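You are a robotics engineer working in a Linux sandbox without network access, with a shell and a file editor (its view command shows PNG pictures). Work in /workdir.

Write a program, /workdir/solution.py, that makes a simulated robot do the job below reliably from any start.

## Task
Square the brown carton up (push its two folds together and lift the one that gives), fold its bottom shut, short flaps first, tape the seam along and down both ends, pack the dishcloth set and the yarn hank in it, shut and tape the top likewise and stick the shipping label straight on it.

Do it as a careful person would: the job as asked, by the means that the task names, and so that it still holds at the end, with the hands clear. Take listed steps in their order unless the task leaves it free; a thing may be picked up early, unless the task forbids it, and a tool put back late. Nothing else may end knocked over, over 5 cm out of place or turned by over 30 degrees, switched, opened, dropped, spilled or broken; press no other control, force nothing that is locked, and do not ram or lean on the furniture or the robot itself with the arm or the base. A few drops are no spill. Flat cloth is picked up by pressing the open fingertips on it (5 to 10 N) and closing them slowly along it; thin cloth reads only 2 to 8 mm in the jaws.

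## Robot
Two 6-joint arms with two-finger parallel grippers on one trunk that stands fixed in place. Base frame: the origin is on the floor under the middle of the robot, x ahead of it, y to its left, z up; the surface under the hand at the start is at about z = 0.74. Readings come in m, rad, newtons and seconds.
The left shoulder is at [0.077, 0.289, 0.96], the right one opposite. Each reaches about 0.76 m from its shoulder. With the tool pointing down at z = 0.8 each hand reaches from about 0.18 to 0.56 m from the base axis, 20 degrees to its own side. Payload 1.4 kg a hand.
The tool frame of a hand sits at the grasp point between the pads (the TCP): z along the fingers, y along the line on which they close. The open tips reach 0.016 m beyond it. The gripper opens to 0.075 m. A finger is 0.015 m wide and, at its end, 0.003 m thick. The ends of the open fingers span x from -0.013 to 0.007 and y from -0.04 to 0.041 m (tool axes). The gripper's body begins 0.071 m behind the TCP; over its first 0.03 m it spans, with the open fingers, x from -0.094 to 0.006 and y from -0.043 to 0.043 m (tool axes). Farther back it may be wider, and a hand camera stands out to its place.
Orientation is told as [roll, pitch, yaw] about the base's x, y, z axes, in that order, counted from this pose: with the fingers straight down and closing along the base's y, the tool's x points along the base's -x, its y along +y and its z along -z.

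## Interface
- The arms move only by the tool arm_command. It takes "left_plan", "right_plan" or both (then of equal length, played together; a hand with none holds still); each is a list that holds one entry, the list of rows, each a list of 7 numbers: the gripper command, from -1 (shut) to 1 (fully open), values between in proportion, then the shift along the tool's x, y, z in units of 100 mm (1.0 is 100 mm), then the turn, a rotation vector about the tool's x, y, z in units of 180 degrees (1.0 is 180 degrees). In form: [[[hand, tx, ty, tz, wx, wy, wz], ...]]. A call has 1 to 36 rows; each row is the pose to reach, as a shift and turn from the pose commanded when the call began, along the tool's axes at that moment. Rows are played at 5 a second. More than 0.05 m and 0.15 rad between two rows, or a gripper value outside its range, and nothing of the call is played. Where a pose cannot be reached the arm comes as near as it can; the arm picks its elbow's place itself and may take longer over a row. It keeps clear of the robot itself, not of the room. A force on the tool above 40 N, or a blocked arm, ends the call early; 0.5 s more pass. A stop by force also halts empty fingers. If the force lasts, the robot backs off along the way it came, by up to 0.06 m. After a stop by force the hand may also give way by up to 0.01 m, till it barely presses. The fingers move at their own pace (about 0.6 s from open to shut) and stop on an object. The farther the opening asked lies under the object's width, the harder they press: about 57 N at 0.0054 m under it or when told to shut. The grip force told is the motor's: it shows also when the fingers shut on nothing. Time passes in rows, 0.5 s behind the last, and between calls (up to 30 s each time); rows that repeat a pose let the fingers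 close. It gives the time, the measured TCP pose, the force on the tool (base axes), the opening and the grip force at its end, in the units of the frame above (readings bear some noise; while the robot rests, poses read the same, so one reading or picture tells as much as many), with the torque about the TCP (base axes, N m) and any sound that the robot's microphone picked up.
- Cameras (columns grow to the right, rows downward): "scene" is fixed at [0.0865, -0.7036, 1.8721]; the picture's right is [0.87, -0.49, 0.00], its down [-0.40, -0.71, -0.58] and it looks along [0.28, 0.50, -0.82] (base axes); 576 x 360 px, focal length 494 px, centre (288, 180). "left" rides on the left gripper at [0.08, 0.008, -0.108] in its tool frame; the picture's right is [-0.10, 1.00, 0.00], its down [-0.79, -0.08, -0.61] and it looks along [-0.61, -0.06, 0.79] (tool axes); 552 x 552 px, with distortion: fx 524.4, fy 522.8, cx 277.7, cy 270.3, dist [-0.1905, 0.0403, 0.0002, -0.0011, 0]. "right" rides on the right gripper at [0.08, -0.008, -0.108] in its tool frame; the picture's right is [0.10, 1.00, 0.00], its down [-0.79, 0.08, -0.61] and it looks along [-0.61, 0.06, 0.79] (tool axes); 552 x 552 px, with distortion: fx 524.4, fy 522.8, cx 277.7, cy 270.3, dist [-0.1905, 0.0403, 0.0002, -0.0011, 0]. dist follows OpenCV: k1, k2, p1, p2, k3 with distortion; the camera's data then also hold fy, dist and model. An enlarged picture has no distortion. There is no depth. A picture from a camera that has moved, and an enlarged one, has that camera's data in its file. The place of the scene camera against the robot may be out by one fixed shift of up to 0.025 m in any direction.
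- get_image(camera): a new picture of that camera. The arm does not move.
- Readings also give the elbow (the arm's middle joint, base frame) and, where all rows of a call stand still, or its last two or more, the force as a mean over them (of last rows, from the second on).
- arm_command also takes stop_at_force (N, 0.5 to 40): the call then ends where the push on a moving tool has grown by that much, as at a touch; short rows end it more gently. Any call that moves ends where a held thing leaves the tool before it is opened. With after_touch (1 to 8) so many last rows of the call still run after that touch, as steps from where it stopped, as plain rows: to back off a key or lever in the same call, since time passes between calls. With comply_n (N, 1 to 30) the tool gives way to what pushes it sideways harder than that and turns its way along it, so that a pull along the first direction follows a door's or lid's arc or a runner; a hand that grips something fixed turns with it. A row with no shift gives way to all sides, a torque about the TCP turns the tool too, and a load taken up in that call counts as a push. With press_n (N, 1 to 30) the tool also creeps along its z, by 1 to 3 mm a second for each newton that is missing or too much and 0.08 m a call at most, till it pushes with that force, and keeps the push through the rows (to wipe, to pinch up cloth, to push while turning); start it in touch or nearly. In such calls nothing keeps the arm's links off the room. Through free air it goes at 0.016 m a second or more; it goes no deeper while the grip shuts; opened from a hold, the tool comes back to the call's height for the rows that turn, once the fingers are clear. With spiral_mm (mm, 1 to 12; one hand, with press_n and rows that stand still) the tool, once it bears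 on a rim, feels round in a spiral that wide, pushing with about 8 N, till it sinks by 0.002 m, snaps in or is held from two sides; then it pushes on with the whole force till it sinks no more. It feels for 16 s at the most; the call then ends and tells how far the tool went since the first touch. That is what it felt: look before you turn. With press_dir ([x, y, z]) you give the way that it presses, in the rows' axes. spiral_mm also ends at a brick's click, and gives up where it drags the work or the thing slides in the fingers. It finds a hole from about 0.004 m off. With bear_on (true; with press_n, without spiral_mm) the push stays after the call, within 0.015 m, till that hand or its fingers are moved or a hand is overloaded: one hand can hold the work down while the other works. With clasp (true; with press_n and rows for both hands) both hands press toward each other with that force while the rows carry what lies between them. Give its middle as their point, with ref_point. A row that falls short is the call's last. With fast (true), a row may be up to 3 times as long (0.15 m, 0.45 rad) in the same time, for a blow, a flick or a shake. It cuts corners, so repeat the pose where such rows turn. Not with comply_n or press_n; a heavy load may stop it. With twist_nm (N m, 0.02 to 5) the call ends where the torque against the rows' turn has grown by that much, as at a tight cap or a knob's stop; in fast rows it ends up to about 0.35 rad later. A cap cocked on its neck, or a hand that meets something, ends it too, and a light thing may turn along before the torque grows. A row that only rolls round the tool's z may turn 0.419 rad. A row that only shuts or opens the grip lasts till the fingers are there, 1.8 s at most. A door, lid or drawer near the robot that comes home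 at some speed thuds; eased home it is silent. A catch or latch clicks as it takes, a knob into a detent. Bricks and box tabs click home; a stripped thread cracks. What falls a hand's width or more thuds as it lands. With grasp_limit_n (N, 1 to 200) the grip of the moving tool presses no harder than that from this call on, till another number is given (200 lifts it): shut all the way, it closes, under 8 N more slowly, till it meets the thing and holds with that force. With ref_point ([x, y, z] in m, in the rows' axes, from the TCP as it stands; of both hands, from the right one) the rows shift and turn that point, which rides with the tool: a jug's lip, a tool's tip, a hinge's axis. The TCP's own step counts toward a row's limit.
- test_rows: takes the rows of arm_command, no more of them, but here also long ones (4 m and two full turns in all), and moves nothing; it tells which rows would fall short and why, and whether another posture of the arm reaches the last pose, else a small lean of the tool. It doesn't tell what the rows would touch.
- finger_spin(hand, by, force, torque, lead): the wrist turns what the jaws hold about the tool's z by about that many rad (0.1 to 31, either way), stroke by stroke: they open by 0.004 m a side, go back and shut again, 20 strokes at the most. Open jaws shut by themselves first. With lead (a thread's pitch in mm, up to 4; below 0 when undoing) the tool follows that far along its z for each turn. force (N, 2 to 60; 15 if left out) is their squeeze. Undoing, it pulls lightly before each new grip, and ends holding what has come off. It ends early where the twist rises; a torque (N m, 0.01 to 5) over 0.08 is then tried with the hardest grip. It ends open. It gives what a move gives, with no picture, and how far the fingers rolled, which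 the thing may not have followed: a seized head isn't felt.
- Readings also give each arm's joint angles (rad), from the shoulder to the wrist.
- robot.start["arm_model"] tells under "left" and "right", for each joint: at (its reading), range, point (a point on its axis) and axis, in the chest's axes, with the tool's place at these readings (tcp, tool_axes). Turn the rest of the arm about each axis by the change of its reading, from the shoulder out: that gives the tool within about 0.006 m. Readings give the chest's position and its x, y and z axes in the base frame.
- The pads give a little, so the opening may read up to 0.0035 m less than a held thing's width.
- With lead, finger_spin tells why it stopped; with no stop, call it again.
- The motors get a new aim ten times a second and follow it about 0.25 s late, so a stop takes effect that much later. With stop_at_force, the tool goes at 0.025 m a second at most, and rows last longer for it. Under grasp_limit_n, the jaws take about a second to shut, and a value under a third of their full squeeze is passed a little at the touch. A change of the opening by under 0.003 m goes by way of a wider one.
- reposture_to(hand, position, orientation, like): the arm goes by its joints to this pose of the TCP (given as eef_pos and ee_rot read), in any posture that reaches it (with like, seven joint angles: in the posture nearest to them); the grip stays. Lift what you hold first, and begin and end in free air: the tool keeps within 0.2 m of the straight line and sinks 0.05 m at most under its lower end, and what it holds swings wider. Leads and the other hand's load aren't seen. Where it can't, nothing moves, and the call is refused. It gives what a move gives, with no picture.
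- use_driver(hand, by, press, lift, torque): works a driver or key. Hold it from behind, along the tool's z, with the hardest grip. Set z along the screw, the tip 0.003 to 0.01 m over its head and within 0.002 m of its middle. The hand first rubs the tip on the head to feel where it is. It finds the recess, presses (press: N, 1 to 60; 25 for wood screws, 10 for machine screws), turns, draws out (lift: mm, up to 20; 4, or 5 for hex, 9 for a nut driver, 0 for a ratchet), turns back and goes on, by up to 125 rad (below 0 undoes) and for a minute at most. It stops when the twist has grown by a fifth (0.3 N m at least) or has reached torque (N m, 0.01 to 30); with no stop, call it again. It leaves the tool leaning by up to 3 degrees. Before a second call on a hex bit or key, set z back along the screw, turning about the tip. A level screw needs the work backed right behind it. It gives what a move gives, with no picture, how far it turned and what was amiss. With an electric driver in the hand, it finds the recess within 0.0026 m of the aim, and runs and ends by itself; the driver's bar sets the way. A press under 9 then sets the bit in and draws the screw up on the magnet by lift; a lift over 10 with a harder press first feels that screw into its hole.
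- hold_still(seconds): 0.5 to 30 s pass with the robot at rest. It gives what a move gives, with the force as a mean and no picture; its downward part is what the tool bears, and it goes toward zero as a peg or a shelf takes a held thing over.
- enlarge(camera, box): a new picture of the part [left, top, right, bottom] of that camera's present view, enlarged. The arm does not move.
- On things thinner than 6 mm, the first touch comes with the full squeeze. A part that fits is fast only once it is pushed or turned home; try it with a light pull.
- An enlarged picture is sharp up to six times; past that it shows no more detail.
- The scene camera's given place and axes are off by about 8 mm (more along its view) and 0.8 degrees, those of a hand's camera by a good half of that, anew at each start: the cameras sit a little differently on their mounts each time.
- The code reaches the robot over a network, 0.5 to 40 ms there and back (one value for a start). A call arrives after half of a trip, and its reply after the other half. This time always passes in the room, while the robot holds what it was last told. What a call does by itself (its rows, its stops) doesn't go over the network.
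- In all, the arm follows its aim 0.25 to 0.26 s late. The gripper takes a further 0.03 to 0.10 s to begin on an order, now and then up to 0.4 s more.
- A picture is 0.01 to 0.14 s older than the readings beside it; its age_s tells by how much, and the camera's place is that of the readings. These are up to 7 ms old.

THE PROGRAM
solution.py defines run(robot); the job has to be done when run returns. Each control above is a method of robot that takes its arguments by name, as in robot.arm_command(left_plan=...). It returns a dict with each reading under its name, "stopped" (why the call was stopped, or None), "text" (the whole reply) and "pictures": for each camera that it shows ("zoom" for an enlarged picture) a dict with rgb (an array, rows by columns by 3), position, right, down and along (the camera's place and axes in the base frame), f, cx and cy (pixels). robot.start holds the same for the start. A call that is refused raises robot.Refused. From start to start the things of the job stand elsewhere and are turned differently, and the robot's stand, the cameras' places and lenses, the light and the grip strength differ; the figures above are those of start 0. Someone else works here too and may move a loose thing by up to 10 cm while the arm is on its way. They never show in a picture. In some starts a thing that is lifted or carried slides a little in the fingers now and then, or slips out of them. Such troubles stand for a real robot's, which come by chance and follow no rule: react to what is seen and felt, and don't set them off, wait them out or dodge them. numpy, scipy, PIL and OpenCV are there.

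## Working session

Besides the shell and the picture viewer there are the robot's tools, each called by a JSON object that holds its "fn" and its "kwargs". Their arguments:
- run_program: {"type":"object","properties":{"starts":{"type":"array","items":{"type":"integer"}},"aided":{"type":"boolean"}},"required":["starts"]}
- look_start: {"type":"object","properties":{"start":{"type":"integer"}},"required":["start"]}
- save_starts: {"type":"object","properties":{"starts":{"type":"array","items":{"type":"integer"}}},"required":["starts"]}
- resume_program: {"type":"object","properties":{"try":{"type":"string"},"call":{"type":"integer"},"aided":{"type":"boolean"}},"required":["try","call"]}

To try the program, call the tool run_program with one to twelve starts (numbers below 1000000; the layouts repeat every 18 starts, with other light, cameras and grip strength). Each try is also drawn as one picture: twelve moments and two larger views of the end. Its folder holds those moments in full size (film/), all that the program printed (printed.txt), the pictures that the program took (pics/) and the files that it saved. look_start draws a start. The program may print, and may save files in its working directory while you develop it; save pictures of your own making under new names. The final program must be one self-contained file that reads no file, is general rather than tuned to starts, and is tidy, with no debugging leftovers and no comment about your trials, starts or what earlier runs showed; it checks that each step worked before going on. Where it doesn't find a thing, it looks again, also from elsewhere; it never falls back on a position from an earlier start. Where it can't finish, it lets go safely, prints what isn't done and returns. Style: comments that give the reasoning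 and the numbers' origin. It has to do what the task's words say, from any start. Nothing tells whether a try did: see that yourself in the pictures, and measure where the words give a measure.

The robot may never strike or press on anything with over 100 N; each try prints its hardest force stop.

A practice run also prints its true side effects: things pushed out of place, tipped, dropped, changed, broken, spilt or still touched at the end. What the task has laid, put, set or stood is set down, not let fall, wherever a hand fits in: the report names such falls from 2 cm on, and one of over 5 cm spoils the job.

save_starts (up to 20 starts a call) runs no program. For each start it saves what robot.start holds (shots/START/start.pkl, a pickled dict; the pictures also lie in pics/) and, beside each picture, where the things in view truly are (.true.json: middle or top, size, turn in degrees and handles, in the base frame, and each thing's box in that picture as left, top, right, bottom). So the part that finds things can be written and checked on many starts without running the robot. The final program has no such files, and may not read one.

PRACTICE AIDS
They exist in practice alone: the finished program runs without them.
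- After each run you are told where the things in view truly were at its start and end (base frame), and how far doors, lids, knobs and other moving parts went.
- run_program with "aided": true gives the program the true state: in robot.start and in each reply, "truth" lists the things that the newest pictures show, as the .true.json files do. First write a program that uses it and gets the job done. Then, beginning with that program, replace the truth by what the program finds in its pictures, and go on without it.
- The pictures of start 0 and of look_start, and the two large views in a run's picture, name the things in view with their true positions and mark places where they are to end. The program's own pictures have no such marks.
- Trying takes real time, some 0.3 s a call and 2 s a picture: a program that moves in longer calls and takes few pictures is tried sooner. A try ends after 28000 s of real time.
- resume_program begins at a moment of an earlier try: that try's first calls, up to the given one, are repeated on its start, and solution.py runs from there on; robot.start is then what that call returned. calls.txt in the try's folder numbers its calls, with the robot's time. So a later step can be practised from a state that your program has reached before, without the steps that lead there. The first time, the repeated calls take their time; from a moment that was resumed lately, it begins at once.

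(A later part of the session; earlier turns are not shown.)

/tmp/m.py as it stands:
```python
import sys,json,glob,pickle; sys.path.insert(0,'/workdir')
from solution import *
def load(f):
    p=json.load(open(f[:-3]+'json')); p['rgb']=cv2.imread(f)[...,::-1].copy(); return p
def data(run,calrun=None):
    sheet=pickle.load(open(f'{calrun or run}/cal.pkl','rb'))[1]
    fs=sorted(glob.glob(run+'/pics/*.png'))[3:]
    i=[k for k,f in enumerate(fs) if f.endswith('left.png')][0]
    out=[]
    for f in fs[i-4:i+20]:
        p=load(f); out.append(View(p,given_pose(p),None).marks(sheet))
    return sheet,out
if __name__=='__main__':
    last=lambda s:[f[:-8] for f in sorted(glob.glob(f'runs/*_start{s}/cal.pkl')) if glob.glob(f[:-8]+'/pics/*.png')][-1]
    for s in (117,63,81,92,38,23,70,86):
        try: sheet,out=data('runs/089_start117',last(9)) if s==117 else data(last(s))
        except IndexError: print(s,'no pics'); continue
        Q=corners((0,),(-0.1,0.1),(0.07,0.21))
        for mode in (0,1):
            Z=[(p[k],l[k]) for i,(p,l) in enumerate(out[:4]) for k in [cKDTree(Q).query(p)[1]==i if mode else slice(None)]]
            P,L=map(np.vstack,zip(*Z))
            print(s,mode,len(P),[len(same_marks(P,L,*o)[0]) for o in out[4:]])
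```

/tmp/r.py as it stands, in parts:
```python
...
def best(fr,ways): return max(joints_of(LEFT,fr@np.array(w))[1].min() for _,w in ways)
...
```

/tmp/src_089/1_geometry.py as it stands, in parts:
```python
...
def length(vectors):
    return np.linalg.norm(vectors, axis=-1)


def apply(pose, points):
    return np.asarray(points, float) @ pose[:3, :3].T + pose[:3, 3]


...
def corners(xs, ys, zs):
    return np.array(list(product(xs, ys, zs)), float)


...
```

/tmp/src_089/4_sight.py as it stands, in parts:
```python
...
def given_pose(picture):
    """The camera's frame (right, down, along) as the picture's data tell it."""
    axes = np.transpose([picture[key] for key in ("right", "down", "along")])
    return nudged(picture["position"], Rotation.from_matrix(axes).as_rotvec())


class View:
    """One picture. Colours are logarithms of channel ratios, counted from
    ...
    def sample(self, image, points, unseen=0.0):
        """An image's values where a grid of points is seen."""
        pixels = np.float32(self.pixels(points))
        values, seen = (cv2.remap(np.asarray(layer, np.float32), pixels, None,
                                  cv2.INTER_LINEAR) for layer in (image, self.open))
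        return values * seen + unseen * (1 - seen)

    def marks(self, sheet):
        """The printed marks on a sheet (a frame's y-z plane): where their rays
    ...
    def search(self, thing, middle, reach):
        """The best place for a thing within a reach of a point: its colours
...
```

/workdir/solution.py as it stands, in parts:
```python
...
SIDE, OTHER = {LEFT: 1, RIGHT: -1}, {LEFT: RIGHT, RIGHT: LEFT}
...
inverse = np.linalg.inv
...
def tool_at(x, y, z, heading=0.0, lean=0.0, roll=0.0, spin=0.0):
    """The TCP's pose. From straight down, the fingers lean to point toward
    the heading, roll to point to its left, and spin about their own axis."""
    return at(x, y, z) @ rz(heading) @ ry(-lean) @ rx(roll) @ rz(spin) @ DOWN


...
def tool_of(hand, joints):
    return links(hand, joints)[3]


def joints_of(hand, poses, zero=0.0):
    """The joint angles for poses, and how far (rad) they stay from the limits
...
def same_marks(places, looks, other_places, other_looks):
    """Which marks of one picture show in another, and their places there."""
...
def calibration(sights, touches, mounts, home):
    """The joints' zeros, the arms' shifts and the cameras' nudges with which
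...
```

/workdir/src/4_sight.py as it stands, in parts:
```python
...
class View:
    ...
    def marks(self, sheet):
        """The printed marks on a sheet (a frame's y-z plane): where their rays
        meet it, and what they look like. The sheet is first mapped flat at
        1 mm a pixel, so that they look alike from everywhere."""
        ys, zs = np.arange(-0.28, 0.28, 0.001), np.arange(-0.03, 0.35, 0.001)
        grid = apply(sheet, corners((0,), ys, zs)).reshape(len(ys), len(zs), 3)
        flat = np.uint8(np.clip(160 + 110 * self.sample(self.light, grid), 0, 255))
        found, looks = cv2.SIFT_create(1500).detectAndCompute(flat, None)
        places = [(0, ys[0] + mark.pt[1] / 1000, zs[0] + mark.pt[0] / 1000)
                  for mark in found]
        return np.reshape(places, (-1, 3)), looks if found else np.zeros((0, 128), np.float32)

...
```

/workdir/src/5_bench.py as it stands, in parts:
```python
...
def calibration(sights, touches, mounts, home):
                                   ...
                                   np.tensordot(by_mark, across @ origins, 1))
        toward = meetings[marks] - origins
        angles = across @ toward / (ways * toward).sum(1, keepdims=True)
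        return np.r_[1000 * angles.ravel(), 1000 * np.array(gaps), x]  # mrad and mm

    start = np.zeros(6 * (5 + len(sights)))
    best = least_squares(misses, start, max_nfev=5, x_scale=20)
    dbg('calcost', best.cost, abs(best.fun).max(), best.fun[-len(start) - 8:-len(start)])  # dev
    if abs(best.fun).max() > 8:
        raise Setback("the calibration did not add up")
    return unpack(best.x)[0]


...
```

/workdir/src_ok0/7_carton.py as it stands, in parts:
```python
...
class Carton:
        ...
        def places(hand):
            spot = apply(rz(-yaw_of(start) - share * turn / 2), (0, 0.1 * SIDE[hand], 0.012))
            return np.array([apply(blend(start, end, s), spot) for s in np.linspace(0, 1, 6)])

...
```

```bash
cd /workdir; cat > /tmp/m2.py <<'E'
import sys; sys.path.insert(0,'/tmp')
from m import *
import os,time
def last(s): return [f[:-8] for f in sorted(glob.glob(f'runs/*_start{s}/cal.pkl')) if len(glob.glob(f[:-8]+'/pics/*.png'))>30][-1]
if not os.path.exists('/tmp/marks.pkl'):
    D={117:data('runs/089_start117',last(9))}
    for s in (63,81,92,70,86,77,74,9):
        try: D[s]=data(last(s))
        except Exception as e: print(s,e)
    pickle.dump(D,open('/tmp/marks.pkl','wb'))
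D=pickle.load(open('/tmp/marks.pkl','rb'))
def guided(places,looks,op,ol,ratio=0.8,k=2,least=12):
    if min(len(places),len(op))<=20: return (),()
    M=cv2.BFMatcher().knnMatch(looks,ol,2)
    pairs=np.array([(b.queryIdx,b.trainIdx) for b,s in M]); r=np.array([b.distance/s.distance for b,s in M])
    o=r.argsort(); pairs,r=pairs[o],r[o]
    u=np.unique(pairs[r<ratio,1],return_index=True)[1]
    if len(u)<least: return (),()
    H,ok=cv2.findHomography(places[pairs[u,0],1:],op[pairs[u,1],1:],cv2.RANSAC,0.0015)
    if ok.sum()<least: return (),()
    for _ in range(k):
        good=pairs[length(cv2.perspectiveTransform(places[None,pairs[:,0],1:],H)[0]-op[pairs[:,1],1:])<0.0015]
        good=good[np.unique(good[:,1],return_index=True)[1]]
        H=cv2.findHomography(places[good[:,0],1:],op[good[:,1],1:])[0]
    return good[:,0],op[good[:,1]]
def plain(places,looks,op,ol,ratio):
    M=sorted(cv2.BFMatcher().knnMatch(looks,ol,2),key=lambda m:m[0].distance)
    pairs=np.array([(b.queryIdx,b.trainIdx) for b,s in M if b.distance<ratio*s.distance and length(places[b.queryIdx]-op[b.trainIdx])<0.1])
    pairs=pairs[np.unique(pairs[:,1],return_index=True)[1]]
    m,f=pairs[:,0],op[pairs[:,1]]
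    a=cv2.findHomography(places[m,1:],f[:,1:],cv2.RANSAC,0.0015)[1].ravel()>0
    return m[a],f[a]
if __name__=='__main__':
  for s,(sheet,out) in D.items():
    if not out: continue
    P,L=map(np.vstack,zip(*out[:4]))
    print(s,'hand marks',np.median([len(o[0]) for o in out[4:]]))
    for n,f in (('now',same_marks),('guided',guided),('p.75',partial(plain,ratio=.75)),('p.9',partial(plain,ratio=.9))):
        c=[len(f(P,L,*o)[0]) for o in out[4:]]
        print('  ',n,c if s==117 else (min(c),np.median(c)))
E
python3 /tmp/m2.py
```

```text
117 hand marks 311.5
   now [0, 0, 0, 0, 0, 0, 24, 31, 0, 33, 0, 0, 26, 33, 0, 26, 28, 0, 0, 0]
   guided [19, 18, 0, 31, 24, 31, 29, 48, 18, 39, 29, 24, 35, 52, 0, 36, 35, 17, 0, 23]
   p.75 [14, 13, 11, 20, 20, 20, 21, 32, 14, 32, 22, 16, 26, 30, 11, 21, 26, 11, 10, 16]
   p.9 [18, 19, 15, 30, 25, 26, 26, 43, 14, 37, 28, 21, 30, 41, 13, 30, 30, 15, 11, 18]
63 hand marks 315.5
   now (0, np.float64(32.5))
   guided (17, np.float64(49.5))
   p.75 (14, np.float64(36.5))
   p.9 (14, np.float64(42.0))
81 hand marks 323.0
   now (32, np.float64(62.5))
   guided (54, np.float64(94.5))
   p.75 (31, np.float64(66.0))
   p.9 (43, np.float64(78.0))
92 hand marks 282.5
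   now (0, np.float64(34.0))
   guided (33, np.float64(52.0))
   p.75 (19, np.float64(38.5))
   p.9 (25, np.float64(41.5))
70 hand marks 267.5
   now (0, np.float64(45.0))
   guided (17, np.float64(73.5))
   p.75 (9, np.float64(48.5))
   p.9 (14, np.float64(66.0))
86 hand marks 344.5
   now (40, np.float64(92.5))
   guided (50, np.float64(124.5))
   p.75 (44, np.float64(101.0))
   p.9 (50, np.float64(114.5))
77 hand marks 292.0
   now (0, np.float64(41.0))
   guided (0, np.float64(59.0))
   p.75 (9, np.float64(45.5))
   p.9 (15, np.float64(52.0))
74 hand marks 298.0
   now (0, np.float64(61.0))
   guided (24, np.float64(80.5))
   p.75 (18, np.float64(64.5))
   p.9 (21, np.float64(73.5))
9 hand marks 377.5
   now (0, np.float64(44.0))
   guided (0, np.float64(69.5))
   p.75 (4, np.float64(44.5))
   p.9 (6, np.float64(59.0))
numpy/_core/fromnumeric.py:3860: RuntimeWarning: Mean of empty slice.
  return _methods._mean(a, axis=axis, dtype=dtype,
numpy/_core/_methods.py:136: RuntimeWarning: invalid value encountered in divide
  ret = um.true_divide(
/workdir/solution.py:855: RuntimeWarning: invalid value encountered in cast
  flat = np.uint8(np.clip(160 + 110 * self.sample(self.light, grid), 0, 255))
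```

```bash
cd /workdir; cat > /tmp/m3.py <<'E'
import sys,warnings; sys.path.insert(0,'/tmp'); warnings.simplefilter('ignore')
from m2 import *
ys, zs = np.arange(-0.28, 0.28, 0.001), np.arange(-0.03, 0.35, 0.001)
def flats(run,calrun=None):
    sheet=pickle.load(open(f'{calrun or run}/cal.pkl','rb'))[1]
    grid = apply(sheet, corners((0,), ys, zs)).reshape(len(ys), len(zs), 3)
    fs=sorted(glob.glob(run+'/pics/*.png'))[3:]
    i=[k for k,f in enumerate(fs) if f.endswith('left.png')][0]
    out=[]; p=load(run+'/pics/000_scene.png'); tint=View(p,given_pose(p),None).tint
    for f in fs[i-4:i+20]:
        p=load(f); v=View(p,given_pose(p),tint); tint=v.tint; out.append((v.sample(v.light,grid),v.sample(v.open,grid)))
    return out
def marks(lo,norm,gain,ct):
    l,o=lo
    flat=np.uint8(np.clip(240+gain*(l-np.percentile(l[o>.5],95)) if norm else 160+gain*l,0,255))
    found,looks=cv2.SIFT_create(1500,contrastThreshold=ct).detectAndCompute(flat,None)
    return np.reshape([(0, ys[0] + m.pt[1] / 1000, zs[0] + m.pt[0] / 1000) for m in found],(-1,3)),looks
if __name__=='__main__':
  for s in (117,63,92,77,86):
    F=flats('runs/089_start117',last(9)) if s==117 else flats(last(s))
    print(s,'p95',np.round([np.percentile(l[o>.5],95) for l,o in F[::3]],2))
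    for a in ((0,110,.04),(1,110,.04),(1,110,.02),(1,110,.01),(1,160,.02)):
        out=[marks(f,*a) for f in F]; P,L=map(np.vstack,zip(*out[:4])); r=[]
        for f in (same_marks,guided):
            c=[len(f(P,L,*o)[0]) for o in out[4:]]; r.append((sum(x>20 for x in c),int(np.median(c))))
        print('  ',a,len(P),np.median([len(o[0]) for o in out[4:]]),r)
E
python3 /tmp/m3.py
```

```text
117 p95 [0.4  0.48 0.37 0.43 0.45 0.4  0.33 0.3 ]
   (0, 110, 0.04) 652 311.5 [(6, 0), (13, 25)]
   (1, 110, 0.04) 675 314.5 [(8, 0), (13, 29)]
   (1, 110, 0.02) 1038 499.5 [(16, 33), (18, 46)]
   (1, 110, 0.01) 1288 801.0 [(18, 39), (19, 59)]
   (1, 160, 0.02) 1160 605.5 [(18, 38), (19, 57)]
63 p95 [0.38 0.55 0.9  0.41 0.39 0.22 0.48 0.51]
   (0, 110, 0.04) 1006 324.0 [(18, 33), (20, 51)]
   (1, 110, 0.04) 983 325.5 [(19, 33), (19, 50)]
   (1, 110, 0.02) 1624 505.0 [(20, 54), (20, 80)]
   (1, 110, 0.01) 1979 724.0 [(20, 68), (20, 98)]
   (1, 160, 0.02) 1857 628.5 [(20, 61), (20, 90)]
92 p95 [0.43 0.54 0.53 0.39 0.5  0.57 0.3  0.38]
   (0, 110, 0.04) 1046 282.5 [(20, 35), (20, 53)]
   (1, 110, 0.04) 1040 285.0 [(19, 32), (20, 52)]
   (1, 110, 0.02) 1828 431.5 [(20, 54), (20, 83)]
   (1, 110, 0.01) 2327 611.5 [(20, 68), (20, 100)]
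   (1, 160, 0.02) 2025 516.5 [(20, 65), (20, 96)]
77 p95 [0.43 0.57 0.24 0.52 0.34 0.32 0.41 0.42]
   (0, 110, 0.04) 827 292.0 [(19, 40), (19, 59)]
   (1, 110, 0.04) 814 291.0 [(19, 39), (19, 61)]
   (1, 110, 0.02) 1134 523.5 [(19, 55), (20, 84)]
   (1, 110, 0.01) 1261 980.5 [(20, 65), (20, 92)]
   (1, 160, 0.02) 1253 670.5 [(20, 64), (20, 93)]
86 p95 [0.38 0.48 0.35 0.36 0.46 0.48 0.37 0.38]
   (0, 110, 0.04) 1143 343.0 [(20, 93), (20, 124)]
   (1, 110, 0.04) 1138 348.0 [(20, 95), (20, 124)]
   (1, 110, 0.02) 1811 542.0 [(20, 132), (20, 179)]
   (1, 110, 0.01) 2195 865.5 [(20, 146), (20, 204)]
   (1, 160, 0.02) 1987 701.5 [(20, 146), (20, 200)]
```

```bash
cd /workdir; cat > /tmp/m4.py <<'E'
import os; os.environ['OMP_NUM_THREADS']=os.environ['OPENBLAS_NUM_THREADS']='1'
import sys,warnings; sys.path.insert(0,'/tmp'); warnings.simplefilter('ignore')
from m3 import *
import solution as S
ls=S.least_squares; R=[]
def spy(*a,**k): r=ls(*a,**k); R.append(r); return r
S.least_squares=spy
s=int(sys.argv[1]); run=last(s)
sights,sheet,mounts,touches,home=pickle.load(open(run+'/cal.pkl','rb'))
grid = apply(sheet, corners((0,), ys, zs)).reshape(len(ys), len(zs), 3)
fs=sorted(glob.glob(run+'/pics/*.png'))[3:]; i=[k for k,f in enumerate(fs) if f.endswith('left.png')][0]
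F=[]; p=load(run+'/pics/000_scene.png'); tint=View(p,given_pose(p),None).tint
for k,f in enumerate(fs[i-4:i+20]):
    p=load(f); v=View(p,given_pose(p) if k<4 else sights[k-3][1],tint); tint=v.tint; F.append((v.sample(v.light,grid),None))
o=f'{s}:'; base=None
for ct in (.04,.02,.01):
    out=[marks(f,0,110,ct) for f in F]; P,L=map(np.vstack,zip(*out[:4]))
    si=[('scene',sights[0][1],np.arange(len(P)),P)]+[(c[0],c[1],*same_marks(P,L,*m)) for c,m in zip(sights[1:],out[4:])]
    si=[(c,p,m,apply(inverse(p)@sheet,pl)) for c,p,m,pl in si if len(m)]
    t=time.process_time()
    try: z,sh,a=calibration(si,touches,mounts,home)
    except Setback: o+=' FAIL %.1f'%abs(R[-1].fun).max(); continue
    cam=sights[0][1]@a['scene']@inverse(sights[0][1])
    e=np.array([(inverse(cam)@sh[h]@tool_of(h,joints_of(h,tool_at(.42,.12*SIDE[h],.8))[0]+z[h]))[:3,3] for h in SIDE])*1000
    if base is None: base=e
    o+=f' | {ct} max {abs(R[-1].fun).max():.1f} rms {R[-1].fun.std():.2f} {time.process_time()-t:.0f}s d{abs(e-base).max():.1f}'
print(o)
E
nproc; for s in 63 92 77 86 70 81 74 9 103 13 1 11; do echo $s; done | xargs -P 4 -n1 python3 /tmp/m4.py
```

```text
2
92: | 0.04 max 3.7 rms 0.46 1s d0.0 | 0.02 max 3.7 rms 0.45 1s d0.5 | 0.01 max 3.7 rms 0.45 2s d1.4
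63: | 0.04 max 2.1 rms 0.36 1s d0.0 | 0.02 max 2.7 rms 0.40 1s d3.0 | 0.01 max 3.2 rms 0.41 2s d4.5
77: | 0.04 max 3.2 rms 0.38 1s d0.0 | 0.02 max 3.3 rms 0.42 1s d1.0 | 0.01 max 3.3 rms 0.44 1s d2.8
86: | 0.04 max 3.5 rms 0.38 3s d0.0 | 0.02 max 3.5 rms 0.40 3s d0.5 | 0.01 max 3.6 rms 0.42 4s d0.7
70: | 0.04 max 6.6 rms 0.47 1s d0.0 | 0.02 max 7.5 rms 0.47 2s d1.7 | 0.01 max 7.6 rms 0.48 2s d0.8
74: | 0.04 max 3.5 rms 0.41 2s d0.0 | 0.02 max 3.5 rms 0.42 3s d0.6 | 0.01 max 3.9 rms 0.43 3s d0.6
9: | 0.04 max 1.9 rms 0.35 2s d0.0 | 0.02 max 2.1 rms 0.38 2s d0.3 | 0.01 max 2.6 rms 0.39 3s d0.5
81: | 0.04 max 3.1 rms 0.35 2s d0.0 | 0.02 max 3.0 rms 0.35 4s d0.8 | 0.01 max 3.1 rms 0.37 4s d0.4
103: | 0.04 max 2.3 rms 0.34 2s d0.0 | 0.02 max 2.3 rms 0.36 3s d0.7 | 0.01 max 2.7 rms 0.36 4s d0.9
13: | 0.04 max 3.0 rms 0.37 2s d0.0 | 0.02 max 2.9 rms 0.37 3s d0.8 | 0.01 max 2.8 rms 0.37 4s d1.6
11: | 0.04 max 5.8 rms 0.41 2s d0.0 | 0.02 max 6.2 rms 0.41 3s d0.6 | 0.01 max 6.2 rms 0.40 3s d0.7
1: | 0.04 max 2.8 rms 0.35 3s d0.0 | 0.02 max 3.0 rms 0.36 4s d1.5 | 0.01 max 2.8 rms 0.37 4s d1.6
```

```bash
cd /workdir; python3 - <<'E'
import glob,re,numpy as np
D={}
for f in sorted(glob.glob('runs/0[6-8]*/out.txt')):
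    s=int(re.search(r'start(\d+)',f)[1])
    for m in re.finditer(r'calcost (\S+) (\S+) \[([^\]]*)\]',open(f).read()):
        v=np.array(m[3].split(),float); i=abs(v).argmax()
        D[(s,round(float(m[2]),1))]=(f[5:8],int(i),round(float(v[i]),1))
for k in sorted(D,key=lambda k:-k[1])[:14]: print(k,D[k])
print(len(D))
E
```

```text
(70, 7.2) ('075', 3, 1.2)
(70, 6.6) ('083', 3, 1.0)
(70, 6.5) ('081', 3, 0.9)
(11, 5.8) ('086', 4, -2.4)
(93, 4.4) ('083', 0, 2.1)
(33, 3.9) ('064', 6, 2.1)
(76, 3.9) ('075', 7, 0.7)
(87, 3.9) ('083', 6, 2.0)
(15, 3.9) ('086', 6, 2.1)
(15, 3.8) ('085', 6, 2.2)
(56, 3.7) ('074', 3, 0.6)
(69, 3.7) ('075', 6, 1.9)
(96, 3.7) ('083', 4, -1.5)
(20, 3.6) ('067', 0, -0.6)
99
```

```bash
cd /workdir; cat > /tmp/e.py <<'E'
import sys; sys.path.insert(0,'/workdir'); from ed import *
sub(4,'''        found, looks = cv2.SIFT_create(1500).detectAndCompute(flat, None)
''','''        # Faint marks count too: the scene camera may show none of the bold print.
        found, looks = cv2.SIFT_create(1500, contrastThreshold=0.01).detectAndCompute(flat, None)
''')
sub(5,'''    if abs(best.fun).max() > 8:
''','''    of_rays, of_rest = np.split(abs(best.fun), [rays.size])
    if max(np.percentile(of_rays, 99.5), of_rest.max()) > 8:  # a stray mark does no harm
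''')
E
python3 /tmp/e.py; grep -n "def covered" -A24 src/8_tape.py | cut -d- -f2-; grep -n "    def lay" -A52 src/8_tape.py | head -60 | cut -d- -f2-; rm -f v/a.png; python3 mont.py v/a.png 4 380 runs/089_start113/film/*.png;  ls runs/089_start113/film
```

```text
184:    def covered(self, top, hand):
        """Whether a hand's camera sees tape down its end wall and all along its
        half of the seam, from one place or else from a second."""
        side, span = SIDE[hand], np.linspace(0, 0.02, 20)
        stretches = [((side * END,), -0.015 - span)] + [
            (side * (0.021 * count + span), (0,)) for count in range(5)]
        for place in ((0.02, 0.15, 0.05, 25, 15), (0.01, 0.15, 0.075, 15, 10)):
            self.arms.travel(hand, top @ from_end(hand, *place, camera=-1), WIDE)
            view = self.bench.look(hand)
            dbg('tape', hand, np.array([self._tape_edges(view, top, *s) for s in stretches])); snap('tape', view, (top, [corners((-.046, .046), *s) for s in stretches]))  # dev
            # Bare board gives up to 0.02, tape in deep shade 0.05.
            stretches = [s for s in stretches if self._tape_edges(view, top, *s) < 0.03]
            if not stretches:
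                return True
        return False


def label_hold(spin, lean=62):
    """One finger over and one under the edge that stands out of the feeder."""
    return tool_at(-LABEL_LONG + 0.001, 0, 0.002, lean=lean, spin=spin)


def label_way(spin):
    return [at(x, 0, LABEL_HIGH + z) @ label_hold(spin)
            for x, z in ((-0.035, 0.06), (-0.03, 0), (0, 0))]
132:    def lay(self, top):
        arms, radius = self.arms, ROLLER_RADIUS
        track = top @ at(-self.off_seam(top) - 0.002)  # pressed on, it creeps away a little

        def roll(*stops, dwell=0.0):
            """Each stop is y, z, the tilt, and the push along y and z. The left
            hand pushes against it, so that the carton stands still."""
            arms.move({RIGHT: [self.rolling(track, *stop[:3]) for stop in stops]},
                      {RIGHT: [along(top, 0, *stop[3:]) for stop in stops],
                       LEFT: [along(top, 0, -0.6 * stop[3], -15) for stop in stops]},
                      speed=0.035, dwell=dwell)
            dbg('roll', stops[-1][1:], apply(inverse(top) @ arms.pose(RIGHT), GUN_LOAD.contact), top[:3, :3].T @ arms.reply['right_force'], arms.tips(LEFT, top))  # dev
            if apart(arms.pose(RIGHT), arms.aim[RIGHT]) > 0.028:
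                raise Setback("the roller did not meet the carton where it should")

        arms.move({RIGHT: self.rolling(track, -ON_WALL - 0.02, -DOWN_THE_END)})
        roll((-ON_WALL, -DOWN_THE_END, 0, 0, 0), (-ON_WALL, -DOWN_THE_END, 0, 6, 0), dwell=0.6)
        # The push is stored in the soft arm, so it has to be gone before an edge.
        roll((-ON_WALL, -0.016, 0, 6, 0), (-ON_WALL, -0.008, 0, 0, 0),
             (-ON_WALL, radius + 0.007, 0, 0, 0), (-END + 0.01, radius + 0.005, 0, 0, 0))
        roll((-END + 0.01, radius, 0, 0, -7), (-0.04, radius, 0, 2, -7))
        arms.move(push={LEFT: 0.0})
        arms.move({LEFT: [self.on_seam(top, 0.03), self.beside_seam(top, 0.03)]}, jaws={LEFT: 0})
        arms.move({LEFT: self.beside_seam(top)}, {LEFT: (0, 0, -15)}, speed=0.05)
        roll((0.02, radius, 15, 1, -7), (END - 0.035, radius, 54, 0, -7))
        roll((END - 0.008, radius, 54, 0, -6), (END, radius, 54, 0, -2),
             (ON_WALL, 0, 54, 0, 0), (ON_WALL, -0.02, 54, -2, 0))
        roll((ON_WALL, -0.02, 54, -8, 0), (ON_WALL, -DOWN_THE_END, 47, -8, -1))
        # Tilted back to 40 degrees or less, the gun sets its blade on the tape.
        arms.heard = ""
        for tilt in (30, 22):
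            roll((ON_WALL + 0.004, -DOWN_THE_END, tilt, -6, 0))
            if "snap" in arms.heard:
                break
        roll((ON_WALL + 0.004, -DOWN_THE_END, 35, 0, 0), (ON_WALL + 0.02, -0.055, 38, 0, 0))
        arms.move(push={LEFT: 0.0})
        arms.move({RIGHT: [self.rolling(top @ at(x), *stop) for x, *stop in (  # round the left arm
            (-0.02, ON_WALL + 0.025, -0.05, 40), (-0.045, ON_WALL + 0.025, 0.02, 38),
            (-0.05, ON_WALL, 0.07, 25))]}, speed=0.08)
        arms.move({LEFT: self.beside_seam(top, 0.06)})

    @staticmethod
    def _tape_edges(view, top, ys, zs):
        """How plainly the colour changes at both edges of a strip as wide as
        the tape, on a stretch of the carton. Edges still show where gleam or
        shade takes the tape's orange away."""
        xs, step = np.arange(-46, 47) / 1000, np.r_[[1] * 7, 0, 0, [-1] * 7] / 7
        points = apply(top, corners(xs, ys, zs)).reshape(len(xs), -1, 3)
        change = np.hypot(*[np.convolve(view.sample(tone, points).mean(1), step, "valid")
                            for tone in (view.red, view.yellow)])
        return np.minimum(change[48:], change[:-48]).max()

    def covered(self, top, hand):
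-
279:    def lay(self):
        """The right hand lowers the label till its far end lies on the top,
        and lets go once the left one has pressed that end on."""
        arms, bench, skew = self.arms, self.bench, at()

284:        def laying(x, rise):
00_0s.png
01_34s.png
02_78s.png
03_125s.png
04_175s.png
05_249s.png
06_401s.png
07_563s.png
08_734s.png
09_871s.png
10_1020s.png
11_1176s.png
```

View /workdir/runs/089_start113/film.png

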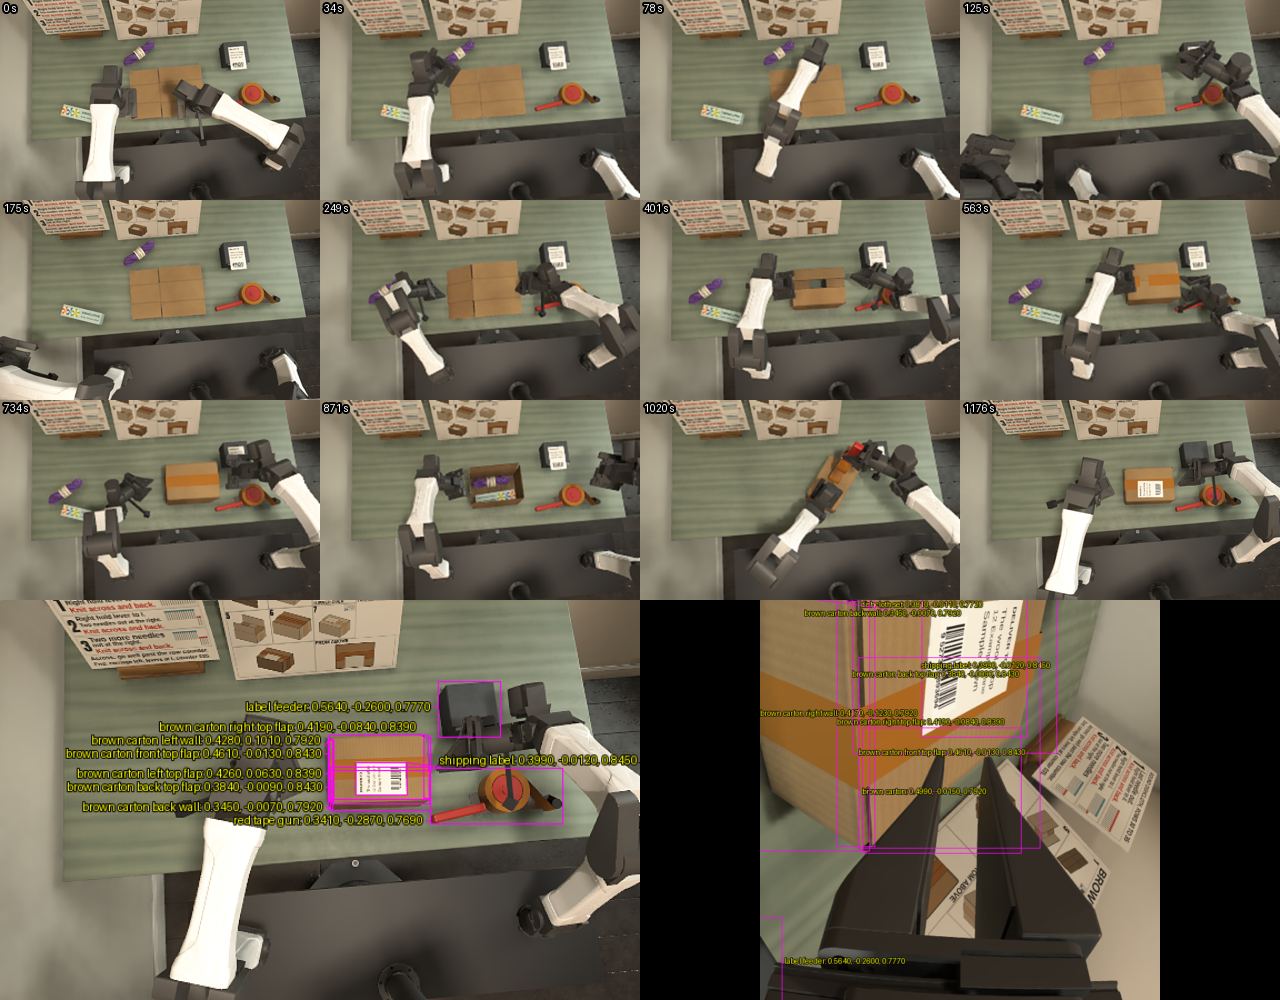

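```bash
cd /workdir; python3 build.py final; diff /tmp/solution_089.py solution.py; cp solution.py /tmp/solution_090.py; rm -rf /tmp/src_090; cp -r src /tmp/src_090; df -h . | tail -1
```

```text
UNKNOWN start __init__ 304
UNKNOWN lastindex _play 491
UNKNOWN start __init__ 1061
UNKNOWN start __init__ 1065
856c856,857
<         found, looks = cv2.SIFT_create(1500).detectAndCompute(flat, None)
---
>         # Faint marks count too: the scene camera may show none of the bold print.
>         found, looks = cv2.SIFT_create(1500, contrastThreshold=0.01).detectAndCompute(flat, None)
1048c1049,1050
<     if abs(best.fun).max() > 8:
---
>     of_rays, of_rest = np.split(abs(best.fun), [rays.size])
>     if max(np.percentile(of_rays, 99.5), of_rest.max()) > 8:  # a stray mark does no harm
/dev/vda        252G   17G   65G  21% /
```

{"fn": "run_program", "kwargs": {"starts": [117,121,122,123,124,125,126,127,128,129,130,131]}}

```text
start 117: the program ran to its end; ended at 1118 s after 496 calls; force stops 0; side effects: none; picture: runs/090_start117/film.png
truly, at the start (base frame, m): brown carton middle [0.397, 0.096, 0.742], turned 17.0 degrees; dishcloth set middle [0.369, 0.485, 0.765], turned 158.0 degrees; brown carton inside top [0.411, 0.054, 0.818], turned 17.0 degrees; yarn hank middle [0.605, 0.467, 0.766], turned -172.0 degrees; shipping label middle [0.601, -0.263, 0.815], turned -115.0 degrees; brown carton left top flap middle [0.339, 0.167, 0.748], turned to 0.0 degrees (shut 90.0, open 0.0); brown carton front top flap middle [0.371, 0.181, 0.742], turned to 0.0 degrees (shut 90.0, open 0.0); brown carton left bottom flap middle [0.389, 0.005, 0.748], turned to 0.0 degrees (shut 90.0, open 0.0); brown carton left wall middle [0.364, 0.086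, 0.748], turned to 2.0 degrees (shut 90.0, open 0.0); brown carton front bottom flap middle [0.424, 0.012, 0.742], turned to 0.0 degrees (shut 90.0, open 0.0); brown carton back top flap middle [0.515, 0.226, 0.751], turned to 0.0 degrees (shut 90.0, open 0.0); brown carton back wall middle [0.541, 0.141, 0.751], turned to 178.0 degrees (shut 90.0, open 0.0); brown carton back bottom flap middle [0.567, 0.056, 0.751], turned to 0.0 degrees (shut 90.0, open 0.0); red tape gun middle [0.427, -0.321, 0.769], turned -90.0 degrees
truly, at the end (base frame, m): brown carton middle [0.491, 0.016, 0.792], turned -117.0 degrees; dishcloth set middle [0.383, 0.058, 0.772], turned 62.0 degrees; shipping label middle [0.399, 0.064, 0.845], turned -27.0 degrees; brown carton left top flap middle [0.456, 0.117, 0.839], turned to 89.8 degrees (shut 90.0, open 0.0); brown carton right top flap middle [0.389, -0.014, 0.839], turned to 89.8 degrees (shut 90.0, open 0.0); brown carton left wall middle [0.474, 0.151, 0.792], turned to 89.9 degrees (shut 90.0, open 0.0); brown carton back top flap middle [0.388, 0.069, 0.843], turned to 90.1 degrees (shut 90.0, open 0.0); brown carton right wall middle [0.371, -0.048, 0.792], turned to 89.9 degrees (shut 90.0, open 0.0); brown carton back wall middle [0.354, 0.087, 0.792], turned to 90.1 degrees (shut 90.0, open 0.0); red tape gun middle [0.425, -0.325, 0.769], turned -90.0 degrees; brown carton front top flap middle [0.457, 0.034, 0.843], turned to 90.1 degrees (shut 90.0, open 0.0)
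truly, parts that move: brown carton left top flap turns from 90 (shut) to 0 (open) degrees: 0 at the start, 0 to 113.9 on the way, 89.8 at the end; brown carton front top flap turns from 90 (shut) to 0 (open) degrees: 0 at the start, -3.4 to 90.3 on the way, 90.1 at the end; brown carton left bottom flap turns from 90 (shut) to 0 (open) degrees: 0 at the start, 0 to 114.5 on the way, 89.7 at the end; brown carton left wall turns from 90 (shut) to 0 (open) degrees: 2 at the start, 2 to 135 on the way, 89.9 at the end; brown carton front bottom flap turns from 90 (shut) to 0 (open) degrees: 0 at the start, 0 to 90.3 on the way, 90 at the end; brown carton back top flap turns from 90 (shut) to 0 (open) degrees: 0 at the start, -4.4 to 90.3 on the way, 90.1 at the end; brown carton back wall turns from 90 (shut) to 0 (open) degrees: 178 at the start, 45 to 178 on the way, 90.1 at the end; brown carton back bottom flap turns from 90 (shut) to 0 (open) degrees: 0 at the start, 0 to 90.3 on the way, 90 at the end
The carton is packed, taped and labelled.

start 121: the program ran to its end; ended at 1172 s after 516 calls; force stops 0; side effects: none; picture: runs/090_start121/film.png
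truly, at the start (base frame, m): brown carton middle [0.51, 0.138, 0.742], turned -80.0 degrees; dishcloth set middle [0.47, 0.448, 0.765], turned -109.0 degrees; brown carton inside top [0.466, 0.13, 0.818], turned -80.0 degrees; yarn hank middle [0.689, 0.369, 0.766], turned -112.0 degrees; shipping label middle [0.699, -0.285, 0.815], turned -94.0 degrees; brown carton left bottom flap middle [0.42, 0.158, 0.748], turned to 0.0 degrees (shut 90.0, open 0.0); brown carton front bottom flap middle [0.423, 0.123, 0.742], turned to 0.0 degrees (shut 90.0, open 0.0); brown carton back bottom flap middle [0.449, -0.025, 0.751], turned to 0.0 degrees (shut 90.0, open 0.0); brown carton right bottom flap middle [0.458, -0.059, 0.744], turned to -0.0 degrees (shut 90.0, open 0.0); brown carton left wall middle [0.504, 0.173, 0.748], turned to 2.0 degrees (shut 90.0, open 0.0); brown carton back wall middle [0.536, -0.01, 0.751], turned to 178.0 degrees (shut 90.0, open 0.0); brown carton right wall middle [0.542, -0.044, 0.744], turned to 2.0 degrees (shut 90.0, open 0.0); brown carton left top flap middle [0.588, 0.187, 0.748], turned to 0.0 degrees (shut 90.0, open 0.0); brown carton front top flap middle [0.598, 0.153, 0.742], turned to 0.0 degrees (shut 90.0, open 0.0); brown carton back top flap middle [0.624, 0.006, 0.751], turned to 0.0 degrees (shut 90.0, open 0.0)
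truly, at the end (base frame, m): brown carton middle [0.514, -0.06, 0.792], turned -119.0 degrees; dishcloth set middle [0.406, -0.01, 0.772], turned 60.0 degrees; shipping label middle [0.421, -0.013, 0.845], turned -28.0 degrees; brown carton back top flap middle [0.412, -0.006, 0.843], turned to 90.1 degrees (shut 90.0, open 0.0); brown carton left top flap middle [0.481, 0.041, 0.839], turned to 89.8 degrees (shut 90.0, open 0.0); brown carton back wall middle [0.378, 0.013, 0.792], turned to 90.4 degrees (shut 90.0, open 0.0); brown carton left wall middle [0.499, 0.075, 0.792], turned to 89.6 degrees (shut 90.0, open 0.0); brown carton front top flap middle [0.48, -0.042, 0.843], turned to 90.1 degrees (shut 90.0, open 0.0); brown carton right top flap middle [0.411, -0.088, 0.839], turned to 89.8 degrees (shut 90.0, open 0.0); brown carton right wall middle [0.392, -0.122, 0.792], turned to 89.6 degrees (shut 90.0, open 0.0); red tape gun middle [0.545, -0.332, 0.769], turned -98.0 degrees
truly, parts that move: brown carton left bottom flap turns from 90 (shut) to 0 (open) degrees: 0 at the start, 0 to 114.1 on the way, 89.7 at the end; brown carton front bottom flap turns from 90 (shut) to 0 (open) degrees: 0 at the start, 0 to 90.3 on the way, 90 at the end; brown carton back bottom flap turns from 90 (shut) to 0 (open) degrees: 0 at the start, 0 to 90.3 on the way, 90 at the end; brown carton right bottom flap turns from 90 (shut) to 0 (open) degrees: -0 at the start, -0 to 113.3 on the way, 89.7 at the end; brown carton left wall turns from 90 (shut) to 0 (open) degrees: 2 at the start, 2 to 135 on the way, 89.6 at the end; brown carton back wall turns from 90 (shut) to 0 (open) degrees: 178 at the start, 45 to 178 on the way, 90.4 at the end; brown carton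 right wall turns from 90 (shut) to 0 (open) degrees: 2 at the start, 2 to 135 on the way, 89.6 at the end; brown carton left top flap turns from 90 (shut) to 0 (open) degrees: 0 at the start, 0 to 113.8 on the way, 89.8 at the end
Setback: stopped in row 5 (left hand): the held thing left the tool; the commanded pose is now the measured one
The carton is packed, taped and labelled.

start 122: the program ran to its end; ended at 1217 s after 518 calls; force stops 1, the hardest at 40 N; side effects: none; picture: runs/090_start122/film.png
truly, at the start (base frame, m): brown carton middle [0.31, 0.038, 0.742], turned -66.0 degrees; dishcloth set middle [0.256, 0.36, 0.765], turned -56.0 degrees; brown carton inside top [0.269, 0.02, 0.818], turned -66.0 degrees; yarn hank middle [0.504, 0.258, 0.766], turned 77.0 degrees; shipping label middle [0.449, -0.315, 0.815], turned -110.0 degrees; brown carton left top flap middle [0.373, 0.104, 0.748], turned to 0.0 degrees (shut 90.0, open 0.0); brown carton left wall middle [0.296, 0.07, 0.748], turned to 2.0 degrees (shut 90.0, open 0.0); brown carton front top flap middle [0.391, 0.074, 0.742], turned to 0.0 degrees (shut 90.0, open 0.0); brown carton back bottom flap middle [0.29, -0.135, 0.751], turned to 0.0 degrees (shut 90.0, open 0.0); brown carton front bottom flap middle [0.229, 0.002, 0.742], turned to 0.0 degrees (shut 90.0, open 0.0); brown carton back wall middle [0.371, -0.099, 0.751], turned to 178.0 degrees (shut 90.0, open 0.0); brown carton left bottom flap middle [0.218, 0.035, 0.748], turned to 0.0 degrees (shut 90.0, open 0.0); brown carton right bottom flap middle [0.307, -0.166, 0.744], turned to -0.0 degrees (shut 90.0, open 0.0); brown carton back top flap middle [0.452, -0.063, 0.751], turned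 to 0.0 degrees (shut 90.0, open 0.0); red tape gun middle [0.263, -0.358, 0.769], turned -76.0 degrees; label feeder middle [0.473, -0.324, 0.777], turned -110.0 degrees
truly, at the end (base frame, m): brown carton middle [0.486, -0.058, 0.792], turned -119.0 degrees; dishcloth set middle [0.383, -0.002, 0.772], turned -119.0 degrees; shipping label middle [0.396, -0.009, 0.845], turned -28.0 degrees; brown carton right top flap middle [0.383, -0.086, 0.839], turned to 89.8 degrees (shut 90.0, open 0.0); brown carton front top flap middle [0.453, -0.04, 0.843], turned to 90.1 degrees (shut 90.0, open 0.0); brown carton back top flap middle [0.385, -0.003, 0.843], turned to 90.1 degrees (shut 90.0, open 0.0); brown carton left top flap middle [0.454, 0.043, 0.839], turned to 89.8 degrees (shut 90.0, open 0.0); brown carton right wall middle [0.365, -0.12, 0.792], turned to 89.9 degrees (shut 90.0, open 0.0); brown carton back wall middle [0.351, 0.015, 0.792], turned to 90.1 degrees (shut 90.0, open 0.0); brown carton left wall middle [0.472, 0.077, 0.792], turned to 89.9 degrees (shut 90.0, open 0.0); brown carton front bottom flap middle [0.453, -0.04, 0.742], turned to 90.0 degrees (shut 90.0, open 0.0); label feeder middle [0.473, -0.324, 0.777], turned -110.0 degrees; red tape gun middle [0.289, -0.362, 0.769], turned -75.0 degrees; carton leaflet middle [0.694, -0.036, 0.873], turned -85.0 degrees
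truly, parts that move: brown carton left top flap turns from 90 (shut) to 0 (open) degrees: 0 at the start, -0.9 to 118 on the way, 89.8 at the end; brown carton left wall turns from 90 (shut) to 0 (open) degrees: 2 at the start, 2 to 135 on the way, 89.9 at the end; brown carton front top flap turns from 90 (shut) to 0 (open) degrees: 0 at the start, -4.5 to 90.3 on the way, 90.1 at the end; brown carton back bottom flap turns from 90 (shut) to 0 (open) degrees: 0 at the start, 0 to 90.3 on the way, 90 at the end; brown carton front bottom flap turns from 90 (shut) to 0 (open) degrees: 0 at the start, -0.6 to 90.3 on the way, 90 at the end; brown carton back wall turns from 90 (shut) to 0 (open) degrees: 178 at the start, 45 to 178 on the way, 90.1 at the end; brown carton left bottom flap turns from 90 (shut) to 0 (open) degrees: 0 at the start, 0 to 116.1 on the way, 89.7 at the end; brown carton right bottom flap turns from 90 (shut) to 0 (open) degrees: -0 at the start, -0 to 109.7 on the way, 89.7 at the end
The carton is packed, taped and labelled.

start 123: the program ran to its end; ended at 1120 s after 485 calls; force stops 0; side effects: none; picture: runs/090_start123/film.png
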